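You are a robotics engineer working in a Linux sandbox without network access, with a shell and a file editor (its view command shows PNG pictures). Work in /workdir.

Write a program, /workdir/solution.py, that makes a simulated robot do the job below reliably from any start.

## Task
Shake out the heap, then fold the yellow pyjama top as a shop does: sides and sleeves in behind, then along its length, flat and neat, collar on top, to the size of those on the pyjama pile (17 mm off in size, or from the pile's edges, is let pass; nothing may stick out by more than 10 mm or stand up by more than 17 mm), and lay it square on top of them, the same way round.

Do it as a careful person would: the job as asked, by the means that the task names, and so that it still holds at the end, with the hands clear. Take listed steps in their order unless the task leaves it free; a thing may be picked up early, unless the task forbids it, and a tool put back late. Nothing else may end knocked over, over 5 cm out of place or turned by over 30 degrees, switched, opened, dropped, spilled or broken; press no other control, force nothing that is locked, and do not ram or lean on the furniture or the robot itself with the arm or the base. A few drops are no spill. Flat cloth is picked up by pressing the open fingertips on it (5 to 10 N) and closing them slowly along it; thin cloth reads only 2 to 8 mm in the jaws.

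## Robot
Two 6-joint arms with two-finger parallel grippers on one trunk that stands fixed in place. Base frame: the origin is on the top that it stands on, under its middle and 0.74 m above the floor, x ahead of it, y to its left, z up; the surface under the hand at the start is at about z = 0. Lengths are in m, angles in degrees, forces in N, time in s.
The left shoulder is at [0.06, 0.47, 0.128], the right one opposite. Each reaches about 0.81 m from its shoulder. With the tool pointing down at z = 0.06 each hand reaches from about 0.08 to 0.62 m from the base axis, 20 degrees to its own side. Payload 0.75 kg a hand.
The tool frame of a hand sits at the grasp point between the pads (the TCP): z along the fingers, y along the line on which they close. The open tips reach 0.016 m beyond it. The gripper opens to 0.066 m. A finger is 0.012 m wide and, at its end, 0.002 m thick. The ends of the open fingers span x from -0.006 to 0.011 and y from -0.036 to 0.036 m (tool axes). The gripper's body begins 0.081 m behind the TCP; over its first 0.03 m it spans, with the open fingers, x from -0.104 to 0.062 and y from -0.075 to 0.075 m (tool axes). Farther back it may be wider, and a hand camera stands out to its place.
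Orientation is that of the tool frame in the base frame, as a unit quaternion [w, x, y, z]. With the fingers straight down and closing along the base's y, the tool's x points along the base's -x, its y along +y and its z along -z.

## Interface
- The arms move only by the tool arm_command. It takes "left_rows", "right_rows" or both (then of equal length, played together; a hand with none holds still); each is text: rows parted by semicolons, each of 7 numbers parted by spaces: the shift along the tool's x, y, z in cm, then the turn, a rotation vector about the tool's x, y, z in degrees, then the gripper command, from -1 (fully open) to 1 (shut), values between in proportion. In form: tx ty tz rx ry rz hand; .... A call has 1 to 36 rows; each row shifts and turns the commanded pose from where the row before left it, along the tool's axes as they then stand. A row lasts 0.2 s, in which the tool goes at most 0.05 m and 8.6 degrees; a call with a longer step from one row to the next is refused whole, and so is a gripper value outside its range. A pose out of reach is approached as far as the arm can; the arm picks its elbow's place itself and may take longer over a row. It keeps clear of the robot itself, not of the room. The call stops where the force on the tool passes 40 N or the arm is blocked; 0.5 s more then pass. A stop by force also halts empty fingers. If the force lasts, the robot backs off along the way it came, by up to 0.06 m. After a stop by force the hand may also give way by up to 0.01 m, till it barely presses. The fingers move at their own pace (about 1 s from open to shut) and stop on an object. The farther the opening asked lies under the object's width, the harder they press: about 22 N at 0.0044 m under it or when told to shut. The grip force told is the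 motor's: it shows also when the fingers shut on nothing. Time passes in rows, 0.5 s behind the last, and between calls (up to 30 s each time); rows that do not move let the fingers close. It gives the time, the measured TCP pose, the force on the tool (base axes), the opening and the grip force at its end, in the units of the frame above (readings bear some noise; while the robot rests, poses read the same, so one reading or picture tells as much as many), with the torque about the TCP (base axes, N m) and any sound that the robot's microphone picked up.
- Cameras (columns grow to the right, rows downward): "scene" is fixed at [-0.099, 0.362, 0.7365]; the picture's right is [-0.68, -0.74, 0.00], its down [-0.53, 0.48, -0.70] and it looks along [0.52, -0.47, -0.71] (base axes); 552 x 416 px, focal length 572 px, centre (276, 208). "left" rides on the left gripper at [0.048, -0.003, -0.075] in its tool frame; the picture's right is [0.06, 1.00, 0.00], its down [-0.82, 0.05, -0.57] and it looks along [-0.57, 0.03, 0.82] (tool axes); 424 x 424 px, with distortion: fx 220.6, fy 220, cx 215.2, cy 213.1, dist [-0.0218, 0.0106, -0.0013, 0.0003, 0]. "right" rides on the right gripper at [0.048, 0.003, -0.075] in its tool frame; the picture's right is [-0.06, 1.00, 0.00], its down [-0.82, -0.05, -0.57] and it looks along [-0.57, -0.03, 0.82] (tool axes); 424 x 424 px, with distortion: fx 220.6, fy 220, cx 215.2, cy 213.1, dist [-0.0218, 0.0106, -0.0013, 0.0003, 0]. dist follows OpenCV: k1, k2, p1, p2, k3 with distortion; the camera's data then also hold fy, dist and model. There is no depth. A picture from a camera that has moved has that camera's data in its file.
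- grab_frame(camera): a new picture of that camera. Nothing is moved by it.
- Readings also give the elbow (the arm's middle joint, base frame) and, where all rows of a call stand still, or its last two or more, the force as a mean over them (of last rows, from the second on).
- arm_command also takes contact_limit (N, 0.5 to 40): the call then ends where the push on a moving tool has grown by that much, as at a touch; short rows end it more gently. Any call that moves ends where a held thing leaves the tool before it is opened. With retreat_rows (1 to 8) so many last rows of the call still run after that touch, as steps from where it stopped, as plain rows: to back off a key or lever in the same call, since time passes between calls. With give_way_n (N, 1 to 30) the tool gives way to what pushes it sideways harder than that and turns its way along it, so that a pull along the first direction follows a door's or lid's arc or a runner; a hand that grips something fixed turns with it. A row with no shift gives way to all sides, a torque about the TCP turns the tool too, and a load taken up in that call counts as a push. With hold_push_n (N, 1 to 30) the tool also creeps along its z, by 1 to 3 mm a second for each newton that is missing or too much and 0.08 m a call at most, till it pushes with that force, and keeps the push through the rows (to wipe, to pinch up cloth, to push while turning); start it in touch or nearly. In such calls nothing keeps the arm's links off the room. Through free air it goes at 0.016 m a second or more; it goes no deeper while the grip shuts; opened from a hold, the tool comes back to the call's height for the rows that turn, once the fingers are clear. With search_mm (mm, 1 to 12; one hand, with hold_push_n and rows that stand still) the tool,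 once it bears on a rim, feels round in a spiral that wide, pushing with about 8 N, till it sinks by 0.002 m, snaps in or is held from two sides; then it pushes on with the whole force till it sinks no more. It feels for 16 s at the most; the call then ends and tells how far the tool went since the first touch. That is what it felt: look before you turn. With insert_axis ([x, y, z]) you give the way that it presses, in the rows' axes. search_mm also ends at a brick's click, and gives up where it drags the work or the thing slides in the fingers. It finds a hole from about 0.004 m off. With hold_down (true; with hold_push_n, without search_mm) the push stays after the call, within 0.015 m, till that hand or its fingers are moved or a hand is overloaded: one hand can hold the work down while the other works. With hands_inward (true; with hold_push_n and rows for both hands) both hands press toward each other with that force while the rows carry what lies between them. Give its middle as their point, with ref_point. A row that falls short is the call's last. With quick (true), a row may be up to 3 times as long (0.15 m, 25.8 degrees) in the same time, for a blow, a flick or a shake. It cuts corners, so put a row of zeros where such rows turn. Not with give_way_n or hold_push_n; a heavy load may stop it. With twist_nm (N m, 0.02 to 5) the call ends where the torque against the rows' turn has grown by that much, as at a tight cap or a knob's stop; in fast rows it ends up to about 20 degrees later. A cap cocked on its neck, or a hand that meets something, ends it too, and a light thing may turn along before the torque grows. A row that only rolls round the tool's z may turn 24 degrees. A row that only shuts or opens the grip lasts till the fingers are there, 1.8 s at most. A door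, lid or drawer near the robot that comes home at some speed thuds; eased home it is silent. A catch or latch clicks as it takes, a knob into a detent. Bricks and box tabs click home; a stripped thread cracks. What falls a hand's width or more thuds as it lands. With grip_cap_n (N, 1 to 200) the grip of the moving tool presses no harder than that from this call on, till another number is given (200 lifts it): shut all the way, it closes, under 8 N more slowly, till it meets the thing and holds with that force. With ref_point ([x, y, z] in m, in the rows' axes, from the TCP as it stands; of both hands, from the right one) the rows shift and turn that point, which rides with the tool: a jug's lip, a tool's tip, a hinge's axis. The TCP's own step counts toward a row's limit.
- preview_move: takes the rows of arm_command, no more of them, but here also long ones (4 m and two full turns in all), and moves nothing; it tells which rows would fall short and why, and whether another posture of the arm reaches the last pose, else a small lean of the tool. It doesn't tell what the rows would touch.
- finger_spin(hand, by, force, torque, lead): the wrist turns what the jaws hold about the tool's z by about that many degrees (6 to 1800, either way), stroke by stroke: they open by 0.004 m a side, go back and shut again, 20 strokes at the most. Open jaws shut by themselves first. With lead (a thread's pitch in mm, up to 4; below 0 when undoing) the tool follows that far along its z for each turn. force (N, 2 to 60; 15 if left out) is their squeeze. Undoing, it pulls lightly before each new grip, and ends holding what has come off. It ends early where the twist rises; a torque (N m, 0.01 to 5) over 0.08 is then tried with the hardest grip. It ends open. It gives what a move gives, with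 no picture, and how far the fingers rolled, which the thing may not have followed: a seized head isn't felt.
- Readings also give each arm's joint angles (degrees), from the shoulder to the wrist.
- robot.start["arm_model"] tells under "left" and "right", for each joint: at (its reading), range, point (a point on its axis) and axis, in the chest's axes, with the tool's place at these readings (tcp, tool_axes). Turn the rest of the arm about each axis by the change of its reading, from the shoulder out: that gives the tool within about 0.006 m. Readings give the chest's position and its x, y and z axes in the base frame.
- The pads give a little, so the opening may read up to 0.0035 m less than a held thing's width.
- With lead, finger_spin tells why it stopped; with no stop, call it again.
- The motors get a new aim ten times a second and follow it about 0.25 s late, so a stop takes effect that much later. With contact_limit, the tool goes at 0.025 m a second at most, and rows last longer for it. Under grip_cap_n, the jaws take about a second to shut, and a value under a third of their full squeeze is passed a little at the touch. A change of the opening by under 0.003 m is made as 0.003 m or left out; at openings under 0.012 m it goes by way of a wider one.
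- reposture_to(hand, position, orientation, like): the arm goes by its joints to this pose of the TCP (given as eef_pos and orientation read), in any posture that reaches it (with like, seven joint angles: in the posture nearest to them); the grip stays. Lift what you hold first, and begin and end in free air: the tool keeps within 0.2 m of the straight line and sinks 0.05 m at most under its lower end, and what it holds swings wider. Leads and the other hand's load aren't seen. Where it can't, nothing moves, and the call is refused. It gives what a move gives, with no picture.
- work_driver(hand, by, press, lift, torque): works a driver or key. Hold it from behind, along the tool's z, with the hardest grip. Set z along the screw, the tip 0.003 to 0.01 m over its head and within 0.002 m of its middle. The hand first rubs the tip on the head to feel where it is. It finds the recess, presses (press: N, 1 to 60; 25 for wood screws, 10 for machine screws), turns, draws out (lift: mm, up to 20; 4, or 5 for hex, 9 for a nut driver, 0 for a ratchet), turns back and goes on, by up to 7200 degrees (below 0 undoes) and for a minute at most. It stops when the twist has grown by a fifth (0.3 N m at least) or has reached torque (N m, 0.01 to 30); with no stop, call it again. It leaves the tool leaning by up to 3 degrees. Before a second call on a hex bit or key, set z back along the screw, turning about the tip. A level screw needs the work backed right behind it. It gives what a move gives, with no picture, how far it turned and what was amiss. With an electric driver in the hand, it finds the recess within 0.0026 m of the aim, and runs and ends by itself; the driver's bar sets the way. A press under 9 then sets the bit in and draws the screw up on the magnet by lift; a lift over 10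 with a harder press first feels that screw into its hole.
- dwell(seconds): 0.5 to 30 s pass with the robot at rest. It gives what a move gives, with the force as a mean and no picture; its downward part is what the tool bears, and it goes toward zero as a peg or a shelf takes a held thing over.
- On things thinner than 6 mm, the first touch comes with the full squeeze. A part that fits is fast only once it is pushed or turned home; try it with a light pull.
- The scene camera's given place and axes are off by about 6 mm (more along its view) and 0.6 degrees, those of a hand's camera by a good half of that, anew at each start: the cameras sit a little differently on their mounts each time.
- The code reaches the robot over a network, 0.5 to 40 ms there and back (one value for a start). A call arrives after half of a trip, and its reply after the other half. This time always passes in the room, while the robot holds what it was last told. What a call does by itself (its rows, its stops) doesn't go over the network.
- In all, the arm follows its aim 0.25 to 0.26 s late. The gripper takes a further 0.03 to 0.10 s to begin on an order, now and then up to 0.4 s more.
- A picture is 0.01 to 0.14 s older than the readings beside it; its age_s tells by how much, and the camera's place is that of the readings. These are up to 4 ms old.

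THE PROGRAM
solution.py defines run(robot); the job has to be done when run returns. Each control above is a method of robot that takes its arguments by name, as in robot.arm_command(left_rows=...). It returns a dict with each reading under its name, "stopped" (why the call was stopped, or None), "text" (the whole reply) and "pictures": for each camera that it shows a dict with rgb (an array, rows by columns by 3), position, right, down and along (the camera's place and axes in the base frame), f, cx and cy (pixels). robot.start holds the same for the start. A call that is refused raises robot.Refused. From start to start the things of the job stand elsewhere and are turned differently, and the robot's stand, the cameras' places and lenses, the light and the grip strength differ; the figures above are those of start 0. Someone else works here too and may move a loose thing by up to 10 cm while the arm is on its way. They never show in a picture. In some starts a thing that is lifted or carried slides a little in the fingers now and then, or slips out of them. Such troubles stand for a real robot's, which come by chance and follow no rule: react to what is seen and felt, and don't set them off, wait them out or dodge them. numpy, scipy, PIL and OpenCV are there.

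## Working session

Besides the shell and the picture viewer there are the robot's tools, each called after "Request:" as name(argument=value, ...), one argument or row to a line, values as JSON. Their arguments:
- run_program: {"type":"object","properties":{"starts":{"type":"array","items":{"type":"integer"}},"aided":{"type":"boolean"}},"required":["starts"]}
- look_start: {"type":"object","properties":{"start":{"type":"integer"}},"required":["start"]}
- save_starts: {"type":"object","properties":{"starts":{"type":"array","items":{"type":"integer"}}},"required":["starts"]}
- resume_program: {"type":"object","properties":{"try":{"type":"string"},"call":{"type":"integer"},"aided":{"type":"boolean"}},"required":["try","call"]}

Start 0 reads:
time_s: 0.0
left_eef_pos: [0.3538, 0.2241, 0.2376]
left_orientation: [-0.004, 0.0, 1.0, 0.004]
left_force: [0.8, 0.4, 0.9]
left_torque: [0.02, 0.01, 0.0]
left_finger_gap: 0.066
left_gripper_force: 0.0
left_joint angles: [39.9, 5.0, 0.0, 81.9, 0.0, 93.7, 39.9]
left_elbow: [0.1262, 0.415, 0.4221]
right_eef_pos: [0.352, -0.0415, 0.2359]
right_orientation: [-0.004, -0.001, 1.0, -0.005]
right_force: [-0.1, 0.1, 1.0]
right_torque: [0.02, 0.01, 0.02]
right_finger_gap: 0.066
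right_gripper_force: 0.1
right_joint angles: [55.7, 46.0, 0.0, 15.7, 0.1, 119.1, 55.6]
right_elbow: [0.2049, -0.2571, 0.2931]
chest position: [-0.0001, 0.0001, 0.1277]
chest axes: [[1.0, 0.0, 0.0], [0.0, 1.0, 0.0], [0.0, 0.0, 1.0]]
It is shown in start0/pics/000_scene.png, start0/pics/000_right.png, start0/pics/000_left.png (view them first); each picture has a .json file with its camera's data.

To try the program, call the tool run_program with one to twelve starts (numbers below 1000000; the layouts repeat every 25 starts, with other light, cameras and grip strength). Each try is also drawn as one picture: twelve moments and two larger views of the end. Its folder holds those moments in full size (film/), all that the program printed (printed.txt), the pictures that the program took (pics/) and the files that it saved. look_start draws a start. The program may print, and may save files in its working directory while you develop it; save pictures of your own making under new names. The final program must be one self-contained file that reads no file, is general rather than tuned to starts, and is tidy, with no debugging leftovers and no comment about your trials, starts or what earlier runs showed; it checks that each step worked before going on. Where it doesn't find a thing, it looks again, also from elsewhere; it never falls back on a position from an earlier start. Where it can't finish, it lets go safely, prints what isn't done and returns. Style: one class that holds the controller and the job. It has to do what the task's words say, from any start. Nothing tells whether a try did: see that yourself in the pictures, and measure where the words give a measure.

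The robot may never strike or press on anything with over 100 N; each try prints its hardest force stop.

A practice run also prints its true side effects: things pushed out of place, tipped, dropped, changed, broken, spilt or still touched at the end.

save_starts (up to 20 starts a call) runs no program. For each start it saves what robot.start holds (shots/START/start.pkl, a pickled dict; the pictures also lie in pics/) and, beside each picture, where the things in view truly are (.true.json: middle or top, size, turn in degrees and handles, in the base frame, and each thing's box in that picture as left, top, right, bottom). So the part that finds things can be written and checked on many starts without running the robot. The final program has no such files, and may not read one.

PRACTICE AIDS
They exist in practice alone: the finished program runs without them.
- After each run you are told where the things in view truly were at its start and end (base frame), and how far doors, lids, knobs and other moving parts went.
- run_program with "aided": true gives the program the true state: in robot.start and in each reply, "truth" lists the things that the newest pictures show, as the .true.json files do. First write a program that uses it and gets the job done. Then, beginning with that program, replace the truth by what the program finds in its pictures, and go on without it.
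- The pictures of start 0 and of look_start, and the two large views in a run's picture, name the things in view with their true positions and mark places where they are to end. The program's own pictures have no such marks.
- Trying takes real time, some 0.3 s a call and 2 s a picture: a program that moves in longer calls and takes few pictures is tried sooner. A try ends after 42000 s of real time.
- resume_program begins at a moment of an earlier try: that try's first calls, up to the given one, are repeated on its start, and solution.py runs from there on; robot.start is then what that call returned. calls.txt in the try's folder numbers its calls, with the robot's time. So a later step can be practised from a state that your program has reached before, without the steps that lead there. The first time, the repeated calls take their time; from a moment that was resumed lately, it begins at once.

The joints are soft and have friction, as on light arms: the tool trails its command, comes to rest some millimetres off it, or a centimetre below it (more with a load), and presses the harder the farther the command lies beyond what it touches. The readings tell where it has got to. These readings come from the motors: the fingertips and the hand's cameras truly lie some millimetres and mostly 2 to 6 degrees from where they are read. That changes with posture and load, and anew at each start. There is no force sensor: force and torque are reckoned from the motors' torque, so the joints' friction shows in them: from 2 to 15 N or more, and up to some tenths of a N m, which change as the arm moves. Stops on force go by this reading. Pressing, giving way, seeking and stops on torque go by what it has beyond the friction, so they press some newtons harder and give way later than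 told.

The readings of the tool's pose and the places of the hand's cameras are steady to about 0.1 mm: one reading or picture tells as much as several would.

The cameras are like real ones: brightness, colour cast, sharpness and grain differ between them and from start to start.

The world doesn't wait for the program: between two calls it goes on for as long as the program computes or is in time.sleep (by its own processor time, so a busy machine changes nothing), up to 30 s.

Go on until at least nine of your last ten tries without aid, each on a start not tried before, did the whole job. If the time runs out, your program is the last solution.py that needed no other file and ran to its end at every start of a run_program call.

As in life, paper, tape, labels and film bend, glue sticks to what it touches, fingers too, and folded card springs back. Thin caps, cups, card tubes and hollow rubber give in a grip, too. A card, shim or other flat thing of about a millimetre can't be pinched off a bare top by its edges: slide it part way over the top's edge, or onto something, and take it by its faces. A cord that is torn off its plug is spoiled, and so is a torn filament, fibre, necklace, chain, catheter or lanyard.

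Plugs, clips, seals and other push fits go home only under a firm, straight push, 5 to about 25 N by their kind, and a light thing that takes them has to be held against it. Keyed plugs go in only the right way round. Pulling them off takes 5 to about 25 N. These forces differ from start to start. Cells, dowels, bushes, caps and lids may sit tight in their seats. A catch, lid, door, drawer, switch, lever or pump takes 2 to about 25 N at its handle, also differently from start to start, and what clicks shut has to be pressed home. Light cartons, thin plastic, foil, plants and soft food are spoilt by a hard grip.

```bash
cd /workdir; ls -laR . | head -50; cat start0/pics/*.json; nproc; free -g; python3 -V
```

```text
.:
total 16
drwxr-xr-x  4 agent agent 4096 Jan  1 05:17 .
drwxr-xr-x 22 root  root  4096 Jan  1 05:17 ..
drwxr-xr-x  2 agent agent 4096 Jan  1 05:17 pics
drwxr-xr-x  3 agent agent 4096 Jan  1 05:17 start0

./pics:
total 8
drwxr-xr-x 2 agent agent 4096 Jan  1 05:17 .
drwxr-xr-x 4 agent agent 4096 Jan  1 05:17 ..

./start0:
total 12
drwxr-xr-x 3 agent agent 4096 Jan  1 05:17 .
drwxr-xr-x 4 agent agent 4096 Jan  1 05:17 ..
drwxr-xr-x 2 agent agent 4096 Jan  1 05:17 pics

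./start0/pics:
total 780
drwxr-xr-x 2 agent agent   4096 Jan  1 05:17 .
drwxr-xr-x 3 agent agent   4096 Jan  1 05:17 ..
-rw-r--r-- 1 agent agent    275 Jan  1  1970 000_left.json
-rw-r--r-- 1 agent agent 207501 Jan  1  1970 000_left.png
-rw-r--r-- 1 agent agent    279 Jan  1  1970 000_right.json
-rw-r--r-- 1 agent agent 245739 Jan  1  1970 000_right.png
-rw-r--r-- 1 agent agent    197 Jan  1  1970 000_scene.json
-rw-r--r-- 1 agent agent 319911 Jan  1  1970 000_scene.png
{"position": [0.307, 0.2204, 0.313], "right": [-0.0612, 0.9981, 0.0083], "down": [0.8202, 0.0456, 0.5704], "along": [0.5689, 0.0417, -0.8214], "f": 220.6, "cx": 215.2, "cy": 213.1, "fy": 220.0, "dist": [-0.0218, 0.0106, -0.0013, 0.0003, 0], "model": "radial", "age_s": 0.033}{"position": [0.3049, -0.0382, 0.3117], "right": [0.0552, 0.9984, -0.0111], "down": [0.8211, -0.039, 0.5695], "along": [0.5681, -0.0405, -0.8219], "f": 220.6, "cx": 215.2, "cy": 213.1, "fy": 220.0, "dist": [-0.0218, 0.0106, -0.0013, 0.0003, 0], "model": "radial", "age_s": 0.046}{"position": [-0.099, 0.362, 0.7365], "right": [-0.6764, -0.7365, 0.0], "down": [-0.5252, 0.4824, -0.701], "along": [0.5163, -0.4742, -0.7131], "f": 571.5, "cx": 276.0, "cy": 208.0, "age_s": 0.019}2
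               total        used        free      shared  buff/cache   available
Mem:               3           0           3           0           0           3
Swap:              0           0           0
Python 3.13.15
```

View /workdir/start0/pics/000_scene.png

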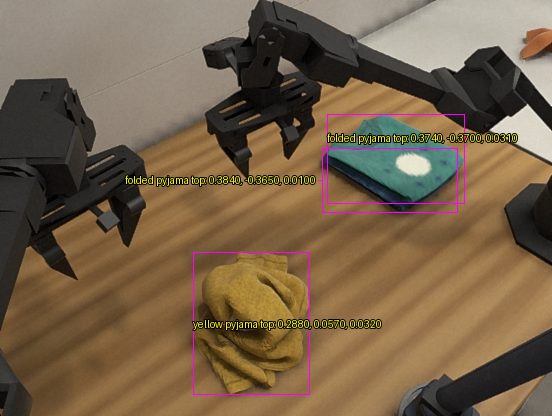

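View /workdir/start0/pics/000_left.png

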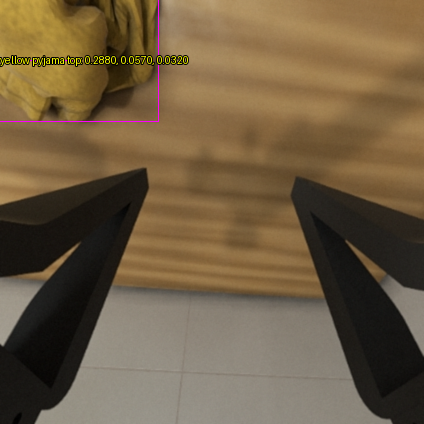

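View /workdir/start0/pics/000_right.png

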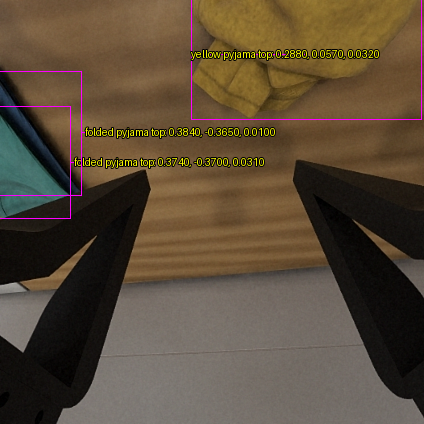

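Request:
save_starts(
  starts=[0,1,2,3,4,5,6,7,8,9,10,11],
)

```text
shots/0: start.pkl, pics/000_scene.true.json, pics/000_right.true.json, pics/000_left.true.json
shots/1: start.pkl, pics/000_scene.true.json, pics/000_right.true.json, pics/000_left.true.json
shots/2: start.pkl, pics/000_scene.true.json, pics/000_right.true.json, pics/000_left.true.json
shots/3: start.pkl, pics/000_scene.true.json, pics/000_right.true.json, pics/000_left.true.json
shots/4: start.pkl, pics/000_scene.true.json, pics/000_right.true.json, pics/000_left.true.json
shots/5: start.pkl, pics/000_scene.true.json, pics/000_right.true.json, pics/000_left.true.json
shots/6: start.pkl, pics/000_scene.true.json, pics/000_right.true.json, pics/000_left.true.json
shots/7: start.pkl, pics/000_scene.true.json, pics/000_right.true.json, pics/000_left.true.json
shots/8: start.pkl, pics/000_scene.true.json, pics/000_right.true.json, pics/000_left.true.json
shots/9: start.pkl, pics/000_scene.true.json, pics/000_right.true.json, pics/000_left.true.json
shots/10: start.pkl, pics/000_scene.true.json, pics/000_right.true.json, pics/000_left.true.json
shots/11: start.pkl, pics/000_scene.true.json, pics/000_right.true.json, pics/000_left.true.json
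```

Request:
look_start(
  start=1,
)

```text
time_s: 0.0
left_eef_pos: [0.2828, 0.2139, 0.3237]
left_orientation: [-0.002, 0.0, 1.0, 0.003]
left_force: [-0.4, 0.5, -0.5]
left_torque: [0.01, 0.0, -0.02]
left_finger_gap: 0.066
left_gripper_force: 0.1
left_joint angles: [49.0, -0.6, 0.0, 72.2, 0.0, 108.9, 49.0]
left_elbow: [0.097, 0.4283, 0.429]
right_eef_pos: [0.3504, -0.051, 0.2359]
right_orientation: [-0.004, -0.002, 1.0, -0.005]
right_force: [0.3, 0.1, 1.3]
right_torque: [0.01, 0.01, -0.02]
right_finger_gap: 0.066
right_gripper_force: 0.1
right_joint angles: [55.2, 38.5, 0.0, 30.0, 0.1, 112.3, 55.1]
right_elbow: [0.1931, -0.2779, 0.3261]
chest position: [-0.0, 0.0001, 0.1281]
chest axes: [[1.0, 0.0004, 0.0], [-0.0004, 1.0, 0.0], [0.0, 0.0, 1.0]]
pictures: runs/002_start1/pics/000_scene.png, runs/002_start1/pics/000_right.png, runs/002_start1/pics/000_left.png
```

```bash
cd /workdir; ls -R shots/0 runs; cat shots/0/pics/000_scene.true.json; echo; cat shots/1/pics/000_scene.true.json; python3 -c "
import pickle
d=pickle.load(open('shots/0/start.pkl','rb'))
for k,v in d.items():
    if k=='pictures':
        for c,p in v.items():
            print(c,{a:(b.shape if a=='rgb' else b) for a,b in p.items()})
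    else: print(k,':',v)
"
```

```text
runs:
002_start1

runs/002_start1:
pics

runs/002_start1/pics:
000_left.json
000_left.png
000_right.json
000_right.png
000_scene.json
000_scene.png

shots/0:
pics
start.pkl

shots/0/pics:
000_left.json
000_left.png
000_left.true.json
000_right.json
000_right.png
000_right.true.json
000_scene.json
000_scene.png
000_scene.true.json
{"time_s": 0.0, "things": [{"name": "yellow pyjama top", "centre": [0.288, 0.057, 0.032], "corners": [[0.187, 0.108, 0.004], [0.336, -0.06, 0.008], [0.386, 0.013, 0.002], [0.217, 0.157, 0.004]], "top_z": 0.111, "own_corners": [[0.209, 0.053, 0.001], [0.281, 0.062, 0.001], [0.337, -0.041, 0.001], [0.233, 0.134, 0.001]], "lies_open": 0.2, "neck": [0.372, 0.035, 0.005], "box": [193, 252, 309, 394]}, {"name": "folded pyjama top", "centre": [0.374, -0.37, 0.031], "size": [0.189, 0.229, 0.021], "yaw": -88.0, "tilt": 0, "foot_top_z": [0.021, 0.042], "box": [327, 114, 464, 203]}, {"name": "folded pyjama top", "centre": [0.384, -0.365, 0.01], "size": [0.189, 0.229, 0.021], "yaw": -91.0, "tilt": 0, "foot_top_z": [-0.002, 0.022], "box": [322, 148, 457, 212]}]}
{"time_s": 0.0, "things": [{"name": "yellow pyjama top", "centre": [0.288, 0.057, 0.032], "corners": [[0.187, 0.108, 0.004], [0.336, -0.06, 0.008], [0.386, 0.013, 0.002], [0.217, 0.157, 0.004]], "top_z": 0.111, "own_corners": [[0.209, 0.053, 0.001], [0.281, 0.062, 0.001], [0.337, -0.041, 0.001], [0.233, 0.134, 0.001]], "lies_open": 0.2, "neck": [0.372, 0.035, 0.005], "box": [230, 271, 401, 402]}, {"name": "folded pyjama top", "centre": [0.317, -0.428, 0.031], "size": [0.189, 0.229, 0.021], "yaw": -75.0, "tilt": 0, "foot_top_z": [0.021, 0.042]}, {"name": "folded pyjama top", "centre": [0.326, -0.415, 0.01], "size": [0.189, 0.229, 0.021], "yaw": -77.0, "tilt": 0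, "foot_top_z": [-0.002, 0.022]}]}stopped : None
text : time_s: 0.0
left_eef_pos: [0.3538, 0.2241, 0.2376]
left_orientation: [-0.004, 0.0, 1.0, 0.004]
left_force: [0.8, 0.4, 0.9]
left_torque: [0.02, 0.01, 0.0]
left_finger_gap: 0.066
left_gripper_force: 0.0
left_joint angles: [39.9, 5.0, 0.0, 81.9, 0.0, 93.7, 39.9]
left_elbow: [0.1262, 0.415, 0.4221]
right_eef_pos: [0.352, -0.0415, 0.2359]
right_orientation: [-0.004, -0.001, 1.0, -0.005]
right_force: [-0.1, 0.1, 1.0]
right_torque: [0.02, 0.01, 0.02]
right_finger_gap: 0.066
right_gripper_force: 0.1
right_joint angles: [55.7, 46.0, 0.0, 15.7, 0.1, 119.1, 55.6]
right_elbow: [0.2049, -0.2571, 0.2931]
chest position: [-0.0001, 0.0001, 0.1277]
chest axes: [[1.0, 0.0, 0.0], [0.0, 1.0, 0.0], [0.0, 0.0, 1.0]]
time_s : 0.0
left_eef_pos : [0.3538, 0.2241, 0.2376]
left_orientation : [-0.004, 0.0, 1.0, 0.004]
left_force : [0.8, 0.4, 0.9]
left_torque : [0.02, 0.01, 0.0]
left_finger_gap : 0.066
left_gripper_force : 0.0
left_joint angles : [39.9, 5.0, 0.0, 81.9, 0.0, 93.7, 39.9]
left_elbow : [0.1262, 0.415, 0.4221]
right_eef_pos : [0.352, -0.0415, 0.2359]
right_orientation : [-0.004, -0.001, 1.0, -0.005]
right_force : [-0.1, 0.1, 1.0]
right_torque : [0.02, 0.01, 0.02]
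right_finger_gap : 0.066
right_gripper_force : 0.1
right_joint angles : [55.7, 46.0, 0.0, 15.7, 0.1, 119.1, 55.6]
right_elbow : [0.2049, -0.2571, 0.2931]
chest position : [-0.0001, 0.0001, 0.1277]
chest axes : [[1.0, 0.0, 0.0], [0.0, 1.0, 0.0], [0.0, 0.0, 1.0]]
scene {'position': array([-0.099 ,  0.362 ,  0.7365]), 'right': array([-0.6764, -0.7365,  0.    ]), 'down': array([-0.5252,  0.4824, -0.701 ]), 'along': array([ 0.5163, -0.4742, -0.7131]), 'f': 571.5, 'cx': 276.0, 'cy': 208.0, 'age_s': 0.019, 'rgb': (416, 552, 3)}
right {'position': array([ 0.3049, -0.0382,  0.3117]), 'right': array([ 0.0552,  0.9984, -0.0111]), 'down': array([ 0.8211, -0.039 ,  0.5695]), 'along': array([ 0.5681, -0.0405, -0.8219]), 'f': 220.6, 'cx': 215.2, 'cy': 213.1, 'fy': 220.0, 'dist': array([-0.0218,  0.0106, -0.0013,  0.0003,  0.    ]), 'model': 'radial', 'age_s': 0.046, 'rgb': (424, 424, 3)}
left {'position': array([0.307 , 0.2204, 0.313 ]), 'right': array([-0.0612,  0.9981,  0.0083]), 'down': array([0.8202, 0.0456, 0.5704]), 'along': array([ 0.5689,  0.0417, -0.8214]), 'f': 220.6, 'cx': 215.2, 'cy': 213.1, 'fy': 220.0, 'dist': array([-0.0218,  0.0106, -0.0013,  0.0003,  0.    ]), 'model': 'radial', 'age_s': 0.033, 'rgb': (424, 424, 3)}
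arm_model : {'left': {'at': [39.95, 5.04, 0.0, 81.93, -0.05, 93.69, 39.85], 'range': [[-175.0, 175.0], [-104.0, 70.0], [0.0, 0.0], [2.0, 178.0], [-175.0, 175.0], [-105.0, 126.0], [-175.0, 175.0]], 'point': [[0.06, 0.47, -0.048], [0.06, 0.47, 0.0], [0.06, 0.47, 0.0], [0.1257, 0.415, 0.2936], [0.2788, 0.2867, 0.3042], [0.3554, 0.2226, 0.3095], [0.3545, 0.2235, 0.2047]], 'axis': [[0.0, 0.0, -1.0], [0.6421, 0.7666, 0.0], [0.0, 0.0, 0.0], [0.6421, 0.7666, 0.0], [-0.7656, 0.6412, -0.0528], [0.642, 0.7667, 0.0008], [0.0084, -0.0081, 0.9999]], 'slides': [False, False, False, False, False, False, False], 'tcp': [0.3538, 0.2242, 0.1097], 'tool_axes': [[-1.0, 0.0008, 0.0076], [0.0009, 1.0, 0.0081], [-0.0076, 0.0081, -0.9999]]}, 'right': {'at': [55.7, 46.03, 0.0, 15.66, 0.13, 119.13, 55.59], 'range': [[-175.0, 175.0], [-104.0, 70.0], [0.0, 0.0], [2.0, 178.0], [-175.0, 175.0], [-105.0, 126.0], [-175.0, 175.0]], 'point': [[0.06, -0.47, -0.048], [0.06, -0.47, 0.0], [0.06, -0.47, 0.0], [0.205, -0.2575, 0.1655], [0.3042, -0.112, 0.2603], [0.3538, -0.0393, 0.3077], [0.3528, -0.0404, 0.203]], 'axis': [[0.0, 0.0, 1.0], [-0.8261, 0.5636, 0.0], [0.0, 0.0, 0.0], [-0.8261, 0.5636, 0.0], [0.4962, 0.7273, 0.4742], [-0.8266, 0.5627, 0.0019], [-0.0097, -0.0108, -0.9999]], 'slides': [False, False, False, False, False, False, False], 'tcp': [0.352, -0.0415, 0.108], 'tool_axes': [[-1.0, -0.002, 0.0089], [-0.0021, 0.9999, -0.0108], [-0.0089, -0.0108, -0.9999]]}}
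```

```bash
cd /workdir; python3 -c "
import pickle,numpy as np,cv2
ims=[]
for s in range(12):
    d=pickle.load(open(f'shots/{s}/start.pkl','rb'))
    im=d['pictures']['scene']['rgb'].copy()
    cv2.putText(im,str(s),(5,25),0,0.9,(255,0,0),2)
    ims.append(im)
M=np.vstack([np.hstack(ims[i*3:i*3+3]) for i in range(4)])
cv2.imwrite('pics/m0.png',M[:,:,::-1])
"; pip list 2>/dev/null
```

```text
(no output)
```

View /workdir/pics/m0.png

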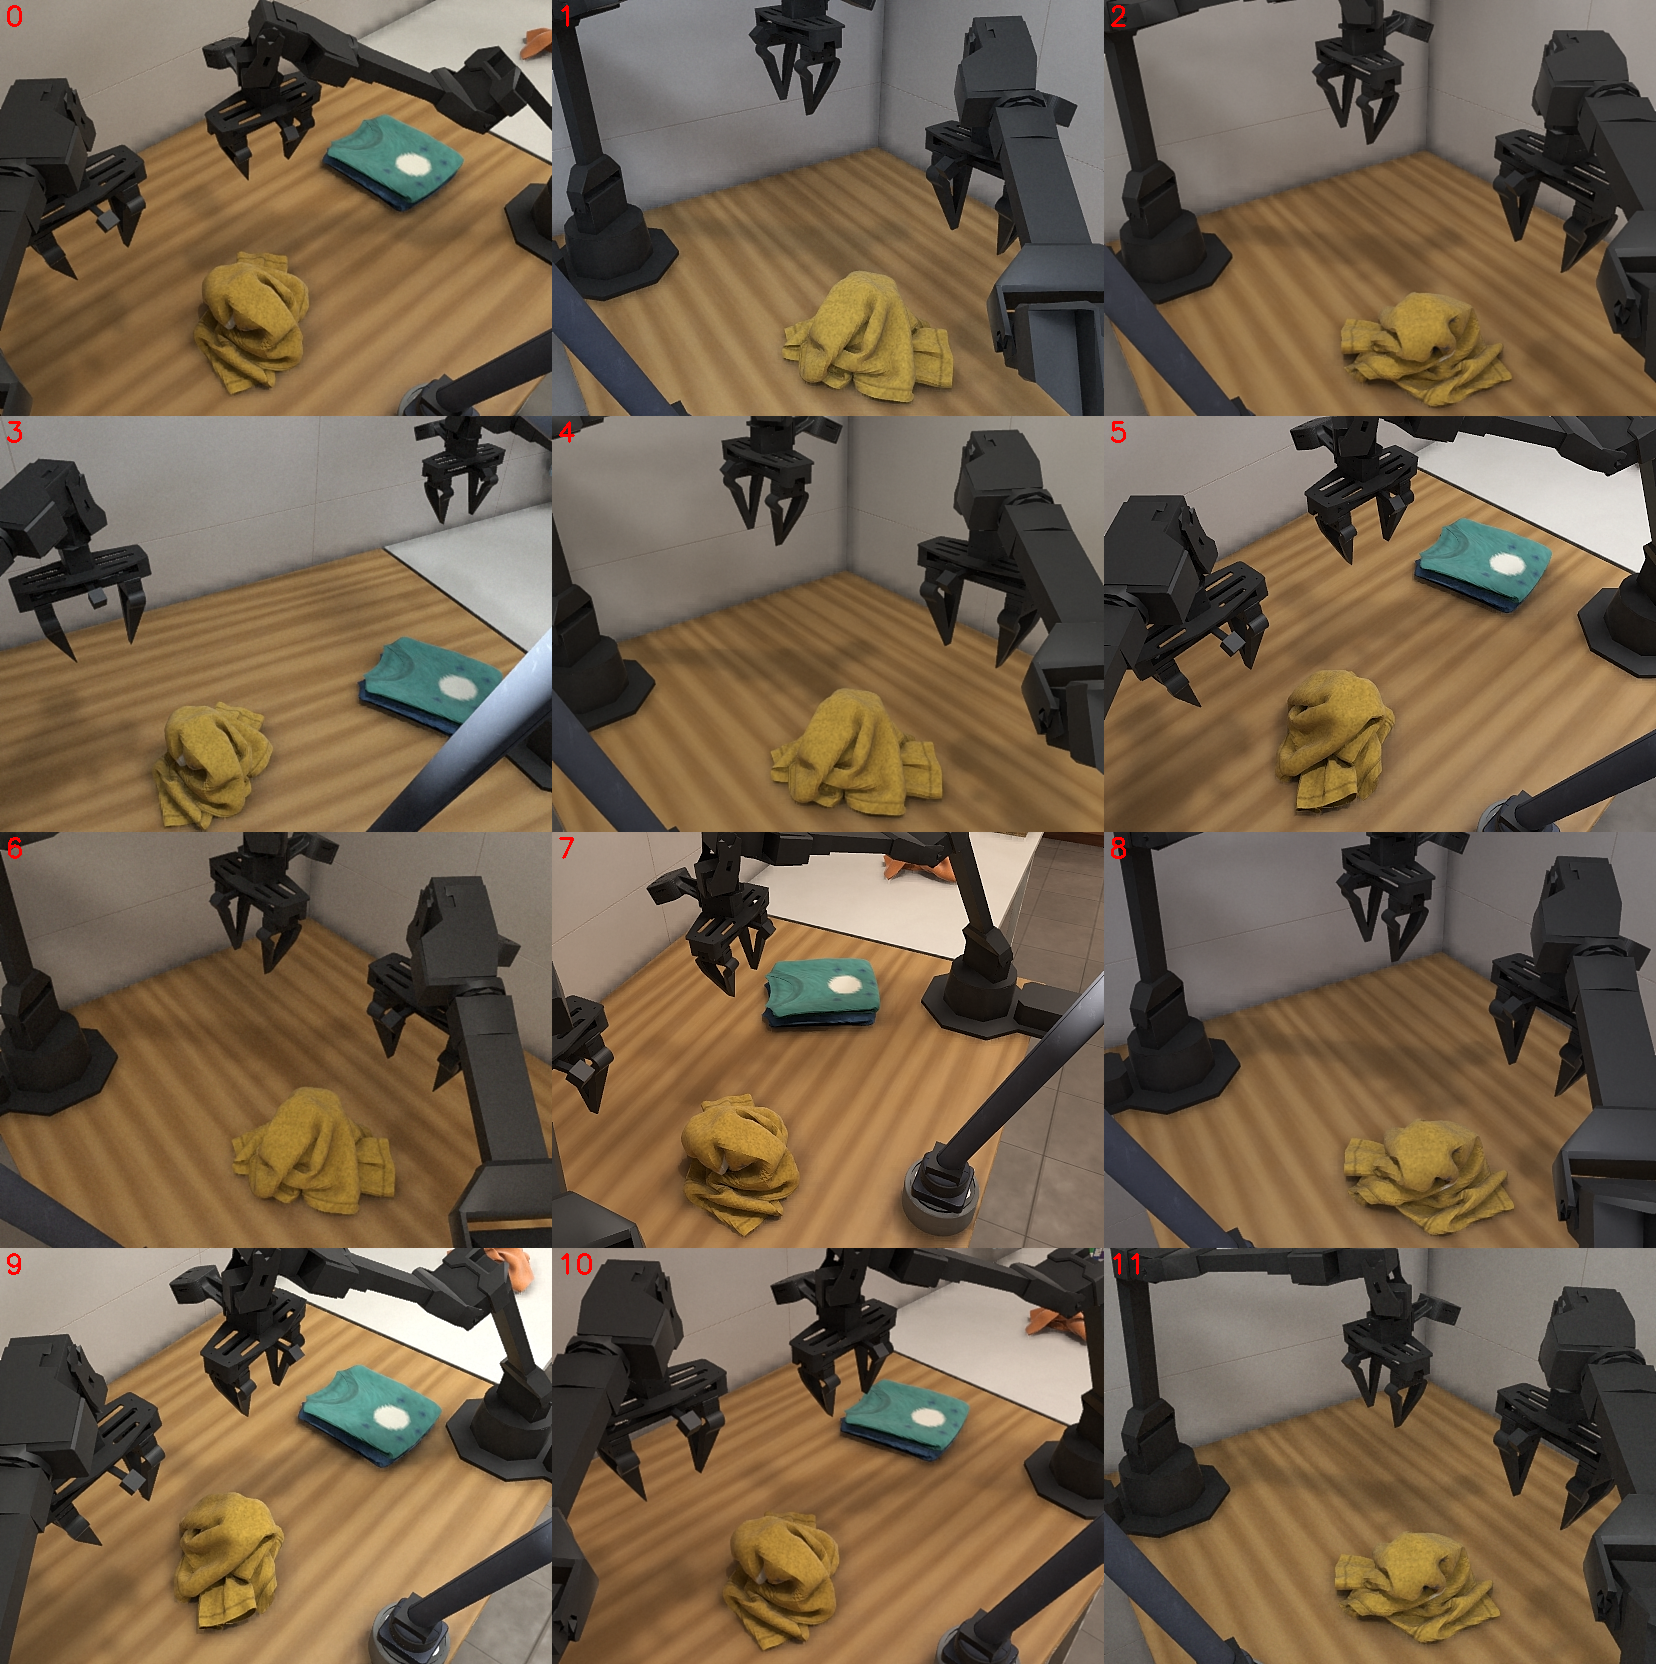

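Request:
save_starts(
  starts=[12,13,14,15,16,17,18,19,20,21,22,23,24],
)

```text
shots/12: start.pkl, pics/000_scene.true.json, pics/000_right.true.json, pics/000_left.true.json
shots/13: start.pkl, pics/000_scene.true.json, pics/000_right.true.json, pics/000_left.true.json
shots/14: start.pkl, pics/000_scene.true.json, pics/000_right.true.json, pics/000_left.true.json
shots/15: start.pkl, pics/000_scene.true.json, pics/000_right.true.json, pics/000_left.true.json
shots/16: start.pkl, pics/000_scene.true.json, pics/000_right.true.json, pics/000_left.true.json
shots/17: start.pkl, pics/000_scene.true.json, pics/000_right.true.json, pics/000_left.true.json
shots/18: start.pkl, pics/000_scene.true.json, pics/000_right.true.json, pics/000_left.true.json
shots/19: start.pkl, pics/000_scene.true.json, pics/000_right.true.json, pics/000_left.true.json
shots/20: start.pkl, pics/000_scene.true.json, pics/000_right.true.json, pics/000_left.true.json
shots/21: start.pkl, pics/000_scene.true.json, pics/000_right.true.json, pics/000_left.true.json
shots/22: start.pkl, pics/000_scene.true.json, pics/000_right.true.json, pics/000_left.true.json
shots/23: start.pkl, pics/000_scene.true.json, pics/000_right.true.json, pics/000_left.true.json
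shots/24: start.pkl, pics/000_scene.true.json, pics/000_right.true.json, pics/000_left.true.json
```

```bash
cd /workdir; python3 -c "
import pickle,numpy as np,json,glob
for s in range(25):
    d=pickle.load(open(f'shots/{s}/start.pkl','rb'))
    p=d['pictures']['scene']
    print(s,'cam',p['position'],p['along'],round(p['f']),'L',d['left_eef_pos'],'R',d['right_eef_pos'],d['chest position'],d['chest axes'][0], d['arm_model']['left']['point'][0],d['arm_model']['right']['point'][0])
    t=json.load(open(f'shots/{s}/pics/000_scene.true.json'))
    for th in t['things']:
        th.pop('box',None)
        if 'yellow' in th['name']: print('   ',th['centre'],th['own_corners'],th['neck'],th['top_z'],th['lies_open'])
        else: print('   ',th['name'],th['centre'],th.get('size'),th.get('yaw'))
"; python3 -c "import scipy,cv2,numpy;print(scipy.__version__,cv2.__version__,numpy.__version__)"; which gcc g++ cc clang; python3 -c "import numba"; python3 -c "import torch"; python3 -c "import matplotlib"
```

```text
0 cam [-0.099   0.362   0.7365] [ 0.5163 -0.4742 -0.7131] 572 L [0.3538, 0.2241, 0.2376] R [0.352, -0.0415, 0.2359] [-0.0001, 0.0001, 0.1277] [1.0, 0.0, 0.0] [0.06, 0.47, -0.048] [0.06, -0.47, -0.048]
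    [0.288, 0.057, 0.032] [[0.209, 0.053, 0.001], [0.281, 0.062, 0.001], [0.337, -0.041, 0.001], [0.233, 0.134, 0.001]] [0.372, 0.035, 0.005] 0.111 0.2
    folded pyjama top [0.374, -0.37, 0.031] [0.189, 0.229, 0.021] -88.0
    folded pyjama top [0.384, -0.365, 0.01] [0.189, 0.229, 0.021] -91.0
1 cam [-0.0792 -0.4027  0.5542] [ 0.4829  0.7278 -0.4869] 572 L [0.2828, 0.2139, 0.3237] R [0.3504, -0.051, 0.2359] [-0.0, 0.0001, 0.1281] [1.0, 0.0004, 0.0] [0.06, 0.47, -0.048] [0.06, -0.47, -0.048]
    [0.288, 0.057, 0.032] [[0.209, 0.053, 0.001], [0.281, 0.062, 0.001], [0.337, -0.041, 0.001], [0.233, 0.134, 0.001]] [0.372, 0.035, 0.005] 0.111 0.2
    folded pyjama top [0.317, -0.428, 0.031] [0.189, 0.229, 0.021] -75.0
    folded pyjama top [0.326, -0.415, 0.01] [0.189, 0.229, 0.021] -77.0
2 cam [-0.0988 -0.4224  0.5596] [ 0.499   0.7176 -0.4859] 572 L [0.2896, 0.2046, 0.2921] R [0.3402, -0.0997, 0.2362] [0.0001, 0.0001, 0.128] [1.0, 0.0004, 0.0] [0.06, 0.47, -0.048] [0.06, -0.47, -0.048]
    [0.282, 0.039, 0.032] [[0.361, 0.044, 0.001], [0.289, 0.035, 0.001], [0.233, 0.137, 0.001], [0.337, -0.038, 0.001]] [0.198, 0.061, 0.005] 0.111 0.2
    folded pyjama top [0.385, -0.43, 0.031] [0.189, 0.229, 0.021] -69.0
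    folded pyjama top [0.393, -0.422, 0.01] [0.189, 0.229, 0.021] -71.0
3 cam [-0.2854  0.245   0.7209] [ 0.7029 -0.3732 -0.6055] 572 L [0.3096, 0.1724, 0.2808] R [0.3966, -0.4699, 0.2789] [0.0001, -0.0, 0.128] [1.0, 0.0, 0.0] [0.06, 0.47, -0.048] [0.06, -0.47, -0.048]
    [0.288, 0.057, 0.032] [[0.209, 0.053, 0.001], [0.281, 0.062, 0.001], [0.337, -0.041, 0.001], [0.233, 0.134, 0.001]] [0.372, 0.035, 0.005] 0.111 0.2
    folded pyjama top [0.266, -0.358, 0.031] [0.189, 0.229, 0.021] -59.0
    folded pyjama top [0.271, -0.353, 0.01] [0.189, 0.229, 0.021] -61.0
4 cam [-0.1166 -0.3921  0.5484] [ 0.5478  0.6914 -0.4711] 572 L [0.2728, 0.2266, 0.3086] R [0.3477, -0.0675, 0.2367] [0.0001, -0.0, 0.1281] [1.0, 0.0, 0.0] [0.06, 0.47, -0.048] [0.06, -0.47, -0.048]
    [0.288, 0.057, 0.032] [[0.209, 0.053, 0.001], [0.281, 0.062, 0.001], [0.337, -0.041, 0.001], [0.233, 0.134, 0.001]] [0.372, 0.035, 0.005] 0.111 0.2
    folded pyjama top [0.457, -0.412, 0.031] [0.189, 0.229, 0.021] -117.0
    folded pyjama top [0.466, -0.408, 0.01] [0.189, 0.229, 0.021] -119.0
5 cam [-0.0893  0.3321  0.719 ] [ 0.4858 -0.4997 -0.7172] 572 L [0.3109, 0.1711, 0.2374] R [0.3425, -0.0917, 0.2582] [-0.0, -0.0001, 0.128] [1.0, 0.0, 0.0] [0.06, 0.47, -0.048] [0.06, -0.47, -0.048]
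    [0.282, 0.039, 0.032] [[0.361, 0.043, 0.001], [0.289, 0.034, 0.001], [0.233, 0.137, 0.001], [0.337, -0.038, 0.001]] [0.198, 0.061, 0.005] 0.111 0.2
    folded pyjama top [0.359, -0.411, 0.031] [0.189, 0.229, 0.021] -77.0
    folded pyjama top [0.369, -0.399, 0.01] [0.189, 0.229, 0.021] -80.0
6 cam [-0.0551 -0.3137  0.6666] [ 0.4558  0.6051 -0.6528] 572 L [0.2957, 0.1956, 0.2852] R [0.3516, -0.0445, 0.2361] [0.0, -0.0002, 0.1279] [1.0, 0.0, 0.0] [0.06, 0.47, -0.048] [0.06, -0.47, -0.048]
    [0.288, 0.057, 0.032] [[0.209, 0.053, 0.001], [0.281, 0.062, 0.001], [0.337, -0.041, 0.001], [0.233, 0.134, 0.001]] [0.372, 0.035, 0.005] 0.111 0.2
    folded pyjama top [0.373, -0.425, 0.031] [0.189, 0.229, 0.021] -90.0
    folded pyjama top [0.383, -0.422, 0.01] [0.189, 0.229, 0.021] -92.0
7 cam [-0.0431  0.4771  0.6987] [ 0.3154 -0.6777 -0.6643] 572 L [0.3384, 0.2462, 0.2701] R [0.3441, -0.0838, 0.2363] [0.0, -0.0, 0.1279] [1.0, 0.0004, 0.0] [0.06, 0.47, -0.048] [0.06, -0.47, -0.048]
    [0.288, 0.057, 0.032] [[0.209, 0.053, 0.001], [0.281, 0.062, 0.001], [0.337, -0.041, 0.001], [0.233, 0.134, 0.001]] [0.372, 0.035, 0.005] 0.111 0.2
    folded pyjama top [0.347, -0.354, 0.031] [0.189, 0.229, 0.021] -61.0
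    folded pyjama top [0.353, -0.349, 0.01] [0.189, 0.229, 0.021] -64.0
8 cam [-0.0595 -0.3953  0.6012] [ 0.4378  0.7048 -0.5581] 572 L [0.3044, 0.1819, 0.3015] R [0.3498, -0.058, 0.2351] [-0.0, -0.0001, 0.1281] [1.0, 0.0, 0.0] [0.06, 0.47, -0.048] [0.06, -0.47, -0.048]
    [0.282, 0.039, 0.032] [[0.361, 0.043, 0.001], [0.289, 0.034, 0.001], [0.233, 0.137, 0.001], [0.337, -0.038, 0.001]] [0.198, 0.061, 0.005] 0.111 0.2
    folded pyjama top [0.44, -0.411, 0.031] [0.189, 0.229, 0.021] -89.0
    folded pyjama top [0.45, -0.408, 0.01] [0.189, 0.229, 0.021] -92.0
9 cam [-0.0717  0.3739  0.7462] [ 0.4308 -0.5351 -0.7267] 572 L [0.2927, 0.1998, 0.2676] R [0.2862, -0.0476, 0.2771] [0.0, -0.0001, 0.1281] [1.0, 0.0, 0.0] [0.06, 0.47, -0.048] [0.06, -0.47, -0.048]
    [0.282, 0.039, 0.032] [[0.361, 0.043, 0.001], [0.289, 0.034, 0.001], [0.233, 0.137, 0.001], [0.337, -0.038, 0.001]] [0.198, 0.061, 0.005] 0.111 0.2
    folded pyjama top [0.285, -0.353, 0.031] [0.189, 0.229, 0.021] -92.0
    folded pyjama top [0.295, -0.352, 0.01] [0.189, 0.229, 0.021] -95.0
10 cam [-0.1308  0.4068  0.671 ] [ 0.5346 -0.5655 -0.628 ] 572 L [0.302, 0.1852, 0.2775] R [0.2823, -0.0674, 0.2711] [-0.0001, 0.0001, 0.1279] [1.0, 0.0004, 0.0] [0.06, 0.47, -0.048] [0.06, -0.47, -0.048]
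    [0.288, 0.057, 0.032] [[0.209, 0.053, 0.001], [0.281, 0.062, 0.001], [0.337, -0.041, 0.001], [0.233, 0.134, 0.001]] [0.372, 0.035, 0.005] 0.111 0.2
    folded pyjama top [0.398, -0.376, 0.031] [0.189, 0.229, 0.021] -75.0
    folded pyjama top [0.407, -0.364, 0.01] [0.189, 0.229, 0.021] -77.0
11 cam [-0.0811 -0.4272  0.5921] [ 0.4705  0.7098 -0.5243] 572 L [0.3157, 0.1621, 0.2379] R [0.3358, -0.1129, 0.2368] [-0.0001, 0.0, 0.128] [1.0, 0.0004, 0.0] [0.06, 0.47, -0.048] [0.06, -0.47, -0.048]
    [0.282, 0.039, 0.032] [[0.361, 0.044, 0.001], [0.289, 0.035, 0.001], [0.233, 0.137, 0.001], [0.337, -0.038, 0.001]] [0.198, 0.061, 0.005] 0.111 0.2
    folded pyjama top [0.462, -0.45, 0.031] [0.189, 0.229, 0.021] -87.0
    folded pyjama top [0.473, -0.445, 0.01] [0.189, 0.229, 0.021] -90.0
12 cam [-0.0805 -0.4641  0.5364] [ 0.3789  0.8071 -0.4527] 572 L [0.3505, 0.2285, 0.2374] R [0.3392, -0.1023, 0.2361] [0.0, 0.0001, 0.128] [1.0, 0.0004, 0.0] [0.06, 0.47, -0.048] [0.06, -0.47, -0.048]
    [0.282, 0.039, 0.032] [[0.361, 0.044, 0.001], [0.289, 0.035, 0.001], [0.233, 0.137, 0.001], [0.337, -0.038, 0.001]] [0.198, 0.061, 0.005] 0.111 0.2
    folded pyjama top [0.358, -0.369, 0.031] [0.189, 0.229, 0.021] -105.0
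    folded pyjama top [0.368, -0.369, 0.01] [0.189, 0.229, 0.021] -108.0
13 cam [0.602  0.1583 0.7628] [-0.5961 -0.1101 -0.7953] 572 L [0.3706, 0.2671, 0.2374] R [0.2814, -0.0692, 0.2801] [-0.0001, -0.0001, 0.1279] [1.0, 0.0, 0.0] [0.06, 0.47, -0.048] [0.06, -0.47, -0.048]
    [0.288, 0.057, 0.032] [[0.209, 0.053, 0.001], [0.281, 0.062, 0.001], [0.337, -0.041, 0.001], [0.233, 0.134, 0.001]] [0.372, 0.035, 0.005] 0.111 0.2
    folded pyjama top [0.468, -0.336, 0.031] [0.189, 0.229, 0.021] -58.0
    folded pyjama top [0.473, -0.331, 0.01] [0.189, 0.229, 0.021] -60.0
14 cam [-0.0876  0.3946  0.6826] [ 0.4732 -0.5761 -0.6664] 572 L [0.3042, 0.1817, 0.2771] R [0.3509, -0.0507, 0.2358] [-0.0001, -0.0, 0.128] [1.0, 0.0004, 0.0] [0.06, 0.47, -0.048] [0.06, -0.47, -0.048]
    [0.288, 0.057, 0.032] [[0.209, 0.053, 0.001], [0.281, 0.062, 0.001], [0.337, -0.041, 0.001], [0.233, 0.134, 0.001]] [0.372, 0.035, 0.005] 0.111 0.2
    folded pyjama top [0.287, -0.399, 0.031] [0.189, 0.229, 0.021] -70.0
    folded pyjama top [0.295, -0.389, 0.01] [0.189, 0.229, 0.021] -72.0
15 cam [-0.0629  0.4349  0.6945] [ 0.455  -0.5909 -0.6662] 572 L [0.3566, 0.2193, 0.2382] R [0.3468, -0.0735, 0.2357] [-0.0001, 0.0, 0.128] [1.0, 0.0004, 0.0] [0.06, 0.47, -0.048] [0.06, -0.47, -0.048]
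    [0.288, 0.057, 0.032] [[0.209, 0.053, 0.001], [0.281, 0.062, 0.001], [0.337, -0.041, 0.001], [0.233, 0.134, 0.001]] [0.372, 0.035, 0.005] 0.111 0.2
    folded pyjama top [0.39, -0.343, 0.031] [0.189, 0.229, 0.021] -104.0
    folded pyjama top [0.4, -0.343, 0.01] [0.189, 0.229, 0.021] -106.0
16 cam [-0.0691 -0.3959  0.5984] [ 0.4423  0.7149 -0.5416] 572 L [0.3596, 0.2146, 0.2378] R [0.2797, -0.0763, 0.2781] [0.0001, -0.0, 0.128] [1.0, 0.0, 0.0] [0.06, 0.47, -0.048] [0.06, -0.47, -0.048]
    [0.288, 0.057, 0.032] [[0.209, 0.053, 0.001], [0.281, 0.062, 0.001], [0.337, -0.041, 0.001], [0.233, 0.134, 0.001]] [0.372, 0.035, 0.005] 0.111 0.2
    folded pyjama top [0.382, -0.382, 0.031] [0.189, 0.229, 0.021] -106.0
    folded pyjama top [0.391, -0.381, 0.01] [0.189, 0.229, 0.021] -108.0
17 cam [-0.6383  0.4636  0.8895] [ 0.7458 -0.3609 -0.56  ] 572 L [0.2762, 0.3144, 0.349] R [0.396, -0.4707, 0.2051] [-0.0002, -0.0001, 0.1281] [1.0, 0.0, 0.0] [0.06, 0.47, -0.048] [0.06, -0.47, -0.048]
    [0.288, 0.107, 0.032] [[0.209, 0.103, 0.001], [0.281, 0.112, 0.001], [0.337, 0.009, 0.001], [0.233, 0.184, 0.001]] [0.372, 0.085, 0.005] 0.111 0.2
    folded pyjama top [0.294, -0.362, 0.031] [0.189, 0.229, 0.021] -103.0
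    folded pyjama top [0.304, -0.363, 0.01] [0.189, 0.229, 0.021] -106.0
18 cam [-0.118   0.3576  0.7427] [ 0.5496 -0.4424 -0.7086] 572 L [0.3215, 0.2673, 0.2383] R [0.2814, -0.071, 0.2665] [0.0001, -0.0001, 0.1279] [1.0, 0.0004, 0.0] [0.06, 0.47, -0.048] [0.06, -0.47, -0.048]
    [0.288, 0.057, 0.032] [[0.209, 0.053, 0.001], [0.281, 0.062, 0.001], [0.337, -0.041, 0.001], [0.233, 0.134, 0.001]] [0.372, 0.035, 0.005] 0.111 0.2
    folded pyjama top [0.442, -0.394, 0.031] [0.189, 0.229, 0.021] -102.0
    folded pyjama top [0.452, -0.395, 0.01] [0.189, 0.229, 0.021] -105.0
19 cam [-0.1237  0.2864  0.7274] [ 0.5579 -0.3945 -0.7302] 572 L [0.3034, 0.1834, 0.2928] R [0.3382, -0.1031, 0.2596] [-0.0002, -0.0, 0.1281] [1.0, 0.0, 0.0] [0.06, 0.47, -0.048] [0.06, -0.47, -0.048]
    [0.288, 0.057, 0.032] [[0.209, 0.053, 0.001], [0.281, 0.062, 0.001], [0.337, -0.041, 0.001], [0.233, 0.134, 0.001]] [0.372, 0.035, 0.005] 0.111 0.2
    folded pyjama top [0.421, -0.375, 0.031] [0.189, 0.229, 0.021] -107.0
    folded pyjama top [0.431, -0.374, 0.01] [0.189, 0.229, 0.021] -109.0
20 cam [-0.0244  0.4564  0.671 ] [ 0.3486 -0.6758 -0.6494] 572 L [0.3075, 0.1766, 0.2375] R [0.3479, -0.0681, 0.2364] [-0.0, -0.0001, 0.1281] [1.0, 0.0, 0.0] [0.06, 0.47, -0.048] [0.06, -0.47, -0.048]
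    [0.282, 0.039, 0.032] [[0.361, 0.043, 0.001], [0.289, 0.034, 0.001], [0.233, 0.137, 0.001], [0.337, -0.038, 0.001]] [0.198, 0.061, 0.005] 0.111 0.2
    folded pyjama top [0.455, -0.344, 0.031] [0.189, 0.229, 0.021] -118.0
    folded pyjama top [0.464, -0.34, 0.01] [0.189, 0.229, 0.021] -121.0
21 cam [ 0.061  -0.3272  0.7528] [ 0.2467  0.5934 -0.7662] 572 L [0.2962, 0.1949, 0.2783] R [0.3317, -0.1242, 0.2373] [-0.0001, -0.0002, 0.1281] [1.0, 0.0004, 0.0] [0.06, 0.47, -0.048] [0.06, -0.47, -0.048]
    [0.282, 0.039, 0.032] [[0.361, 0.044, 0.001], [0.289, 0.035, 0.001], [0.233, 0.137, 0.001], [0.337, -0.038, 0.001]] [0.198, 0.061, 0.005] 0.111 0.2
    folded pyjama top [0.451, -0.42, 0.031] [0.189, 0.229, 0.021] -56.0
    folded pyjama top [0.456, -0.415, 0.01] [0.189, 0.229, 0.021] -59.0
22 cam [-0.2438  0.4109  0.5713] [ 0.6994 -0.5332 -0.476 ] 572 L [0.276, 0.2226, 0.301] R [0.3379, -0.1063, 0.237] [-0.0, 0.0001, 0.1279] [1.0, 0.0004, 0.0] [0.06, 0.47, -0.048] [0.06, -0.47, -0.048]
    [0.288, 0.057, 0.032] [[0.209, 0.053, 0.001], [0.281, 0.062, 0.001], [0.337, -0.041, 0.001], [0.233, 0.134, 0.001]] [0.372, 0.035, 0.005] 0.111 0.2
    folded pyjama top [0.453, -0.348, 0.031] [0.189, 0.229, 0.021] -97.0
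    folded pyjama top [0.463, -0.351, 0.01] [0.189, 0.229, 0.021] -99.0
23 cam [-0.0188 -0.4268  0.6051] [ 0.3703  0.7407 -0.5606] 572 L [0.3113, 0.1702, 0.2823] R [0.342, -0.0901, 0.2367] [-0.0001, 0.0, 0.1279] [1.0, 0.0, 0.0] [0.06, 0.47, -0.048] [0.06, -0.47, -0.048]
    [0.282, 0.039, 0.032] [[0.361, 0.043, 0.001], [0.289, 0.034, 0.001], [0.233, 0.137, 0.001], [0.337, -0.038, 0.001]] [0.198, 0.061, 0.005] 0.111 0.2
    folded pyjama top [0.455, -0.416, 0.031] [0.189, 0.229, 0.021] -113.0
    folded pyjama top [0.464, -0.411, 0.01] [0.189, 0.229, 0.021] -116.0
24 cam [-0.0745  0.3598  0.7451] [ 0.4855 -0.4768 -0.7328] 572 L [0.3512, 0.2281, 0.2381] R [0.3413, -0.096, 0.2592] [-0.0001, 0.0, 0.1279] [1.0, 0.0, 0.0] [0.06, 0.47, -0.048] [0.06, -0.47, -0.048]
    [0.288, 0.057, 0.032] [[0.209, 0.053, 0.001], [0.281, 0.062, 0.001], [0.337, -0.041, 0.001], [0.233, 0.134, 0.001]] [0.372, 0.035, 0.005] 0.111 0.2
    folded pyjama top [0.406, -0.387, 0.031] [0.189, 0.229, 0.021] -71.0
    folded pyjama top [0.414, -0.378, 0.01] [0.189, 0.229, 0.021] -73.0
1.16.1 4.12.0 2.3.5which: no gcc in (/usr/local/sbin:/usr/local/bin:/usr/sbin:/usr/bin:/sbin:/bin)
which: no g++ in (/usr/local/sbin:/usr/local/bin:/usr/sbin:/usr/bin:/sbin:/bin)
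which: no cc in (/usr/local/sbin:/usr/local/bin:/usr/sbin:/usr/bin:/sbin:/bin)
which: no clang in (/usr/local/sbin:/usr/local/bin:/usr/sbin:/usr/bin:/sbin:/bin)
Traceback (most recent call last):
  File "<string>", line 1, in <module>
    import numba
ModuleNotFoundError: No module named 'numba'
Traceback (most recent call last):
  File "<string>", line 1, in <module>
    import torch
ModuleNotFoundError: No module named 'torch'
Traceback (most recent call last):
  File "<string>", line 1, in <module>
    import matplotlib
ModuleNotFoundError: No module named 'matplotlib'
```

```bash
cd /workdir; python3 -c "
import pickle,numpy as np,cv2
ims=[]
for s in [13,17,21,22]:
    d=pickle.load(open(f'shots/{s}/start.pkl','rb'))
    im=d['pictures']['scene']['rgb'].copy()
    cv2.putText(im,str(s),(5,25),0,0.9,(255,0,0),2)
    ims.append(im)
M=np.vstack([np.hstack(ims[i*2:i*2+2]) for i in range(2)])
cv2.imwrite('pics/m0.png',M[:,:,::-1])
"
```

```text
(no output)
```

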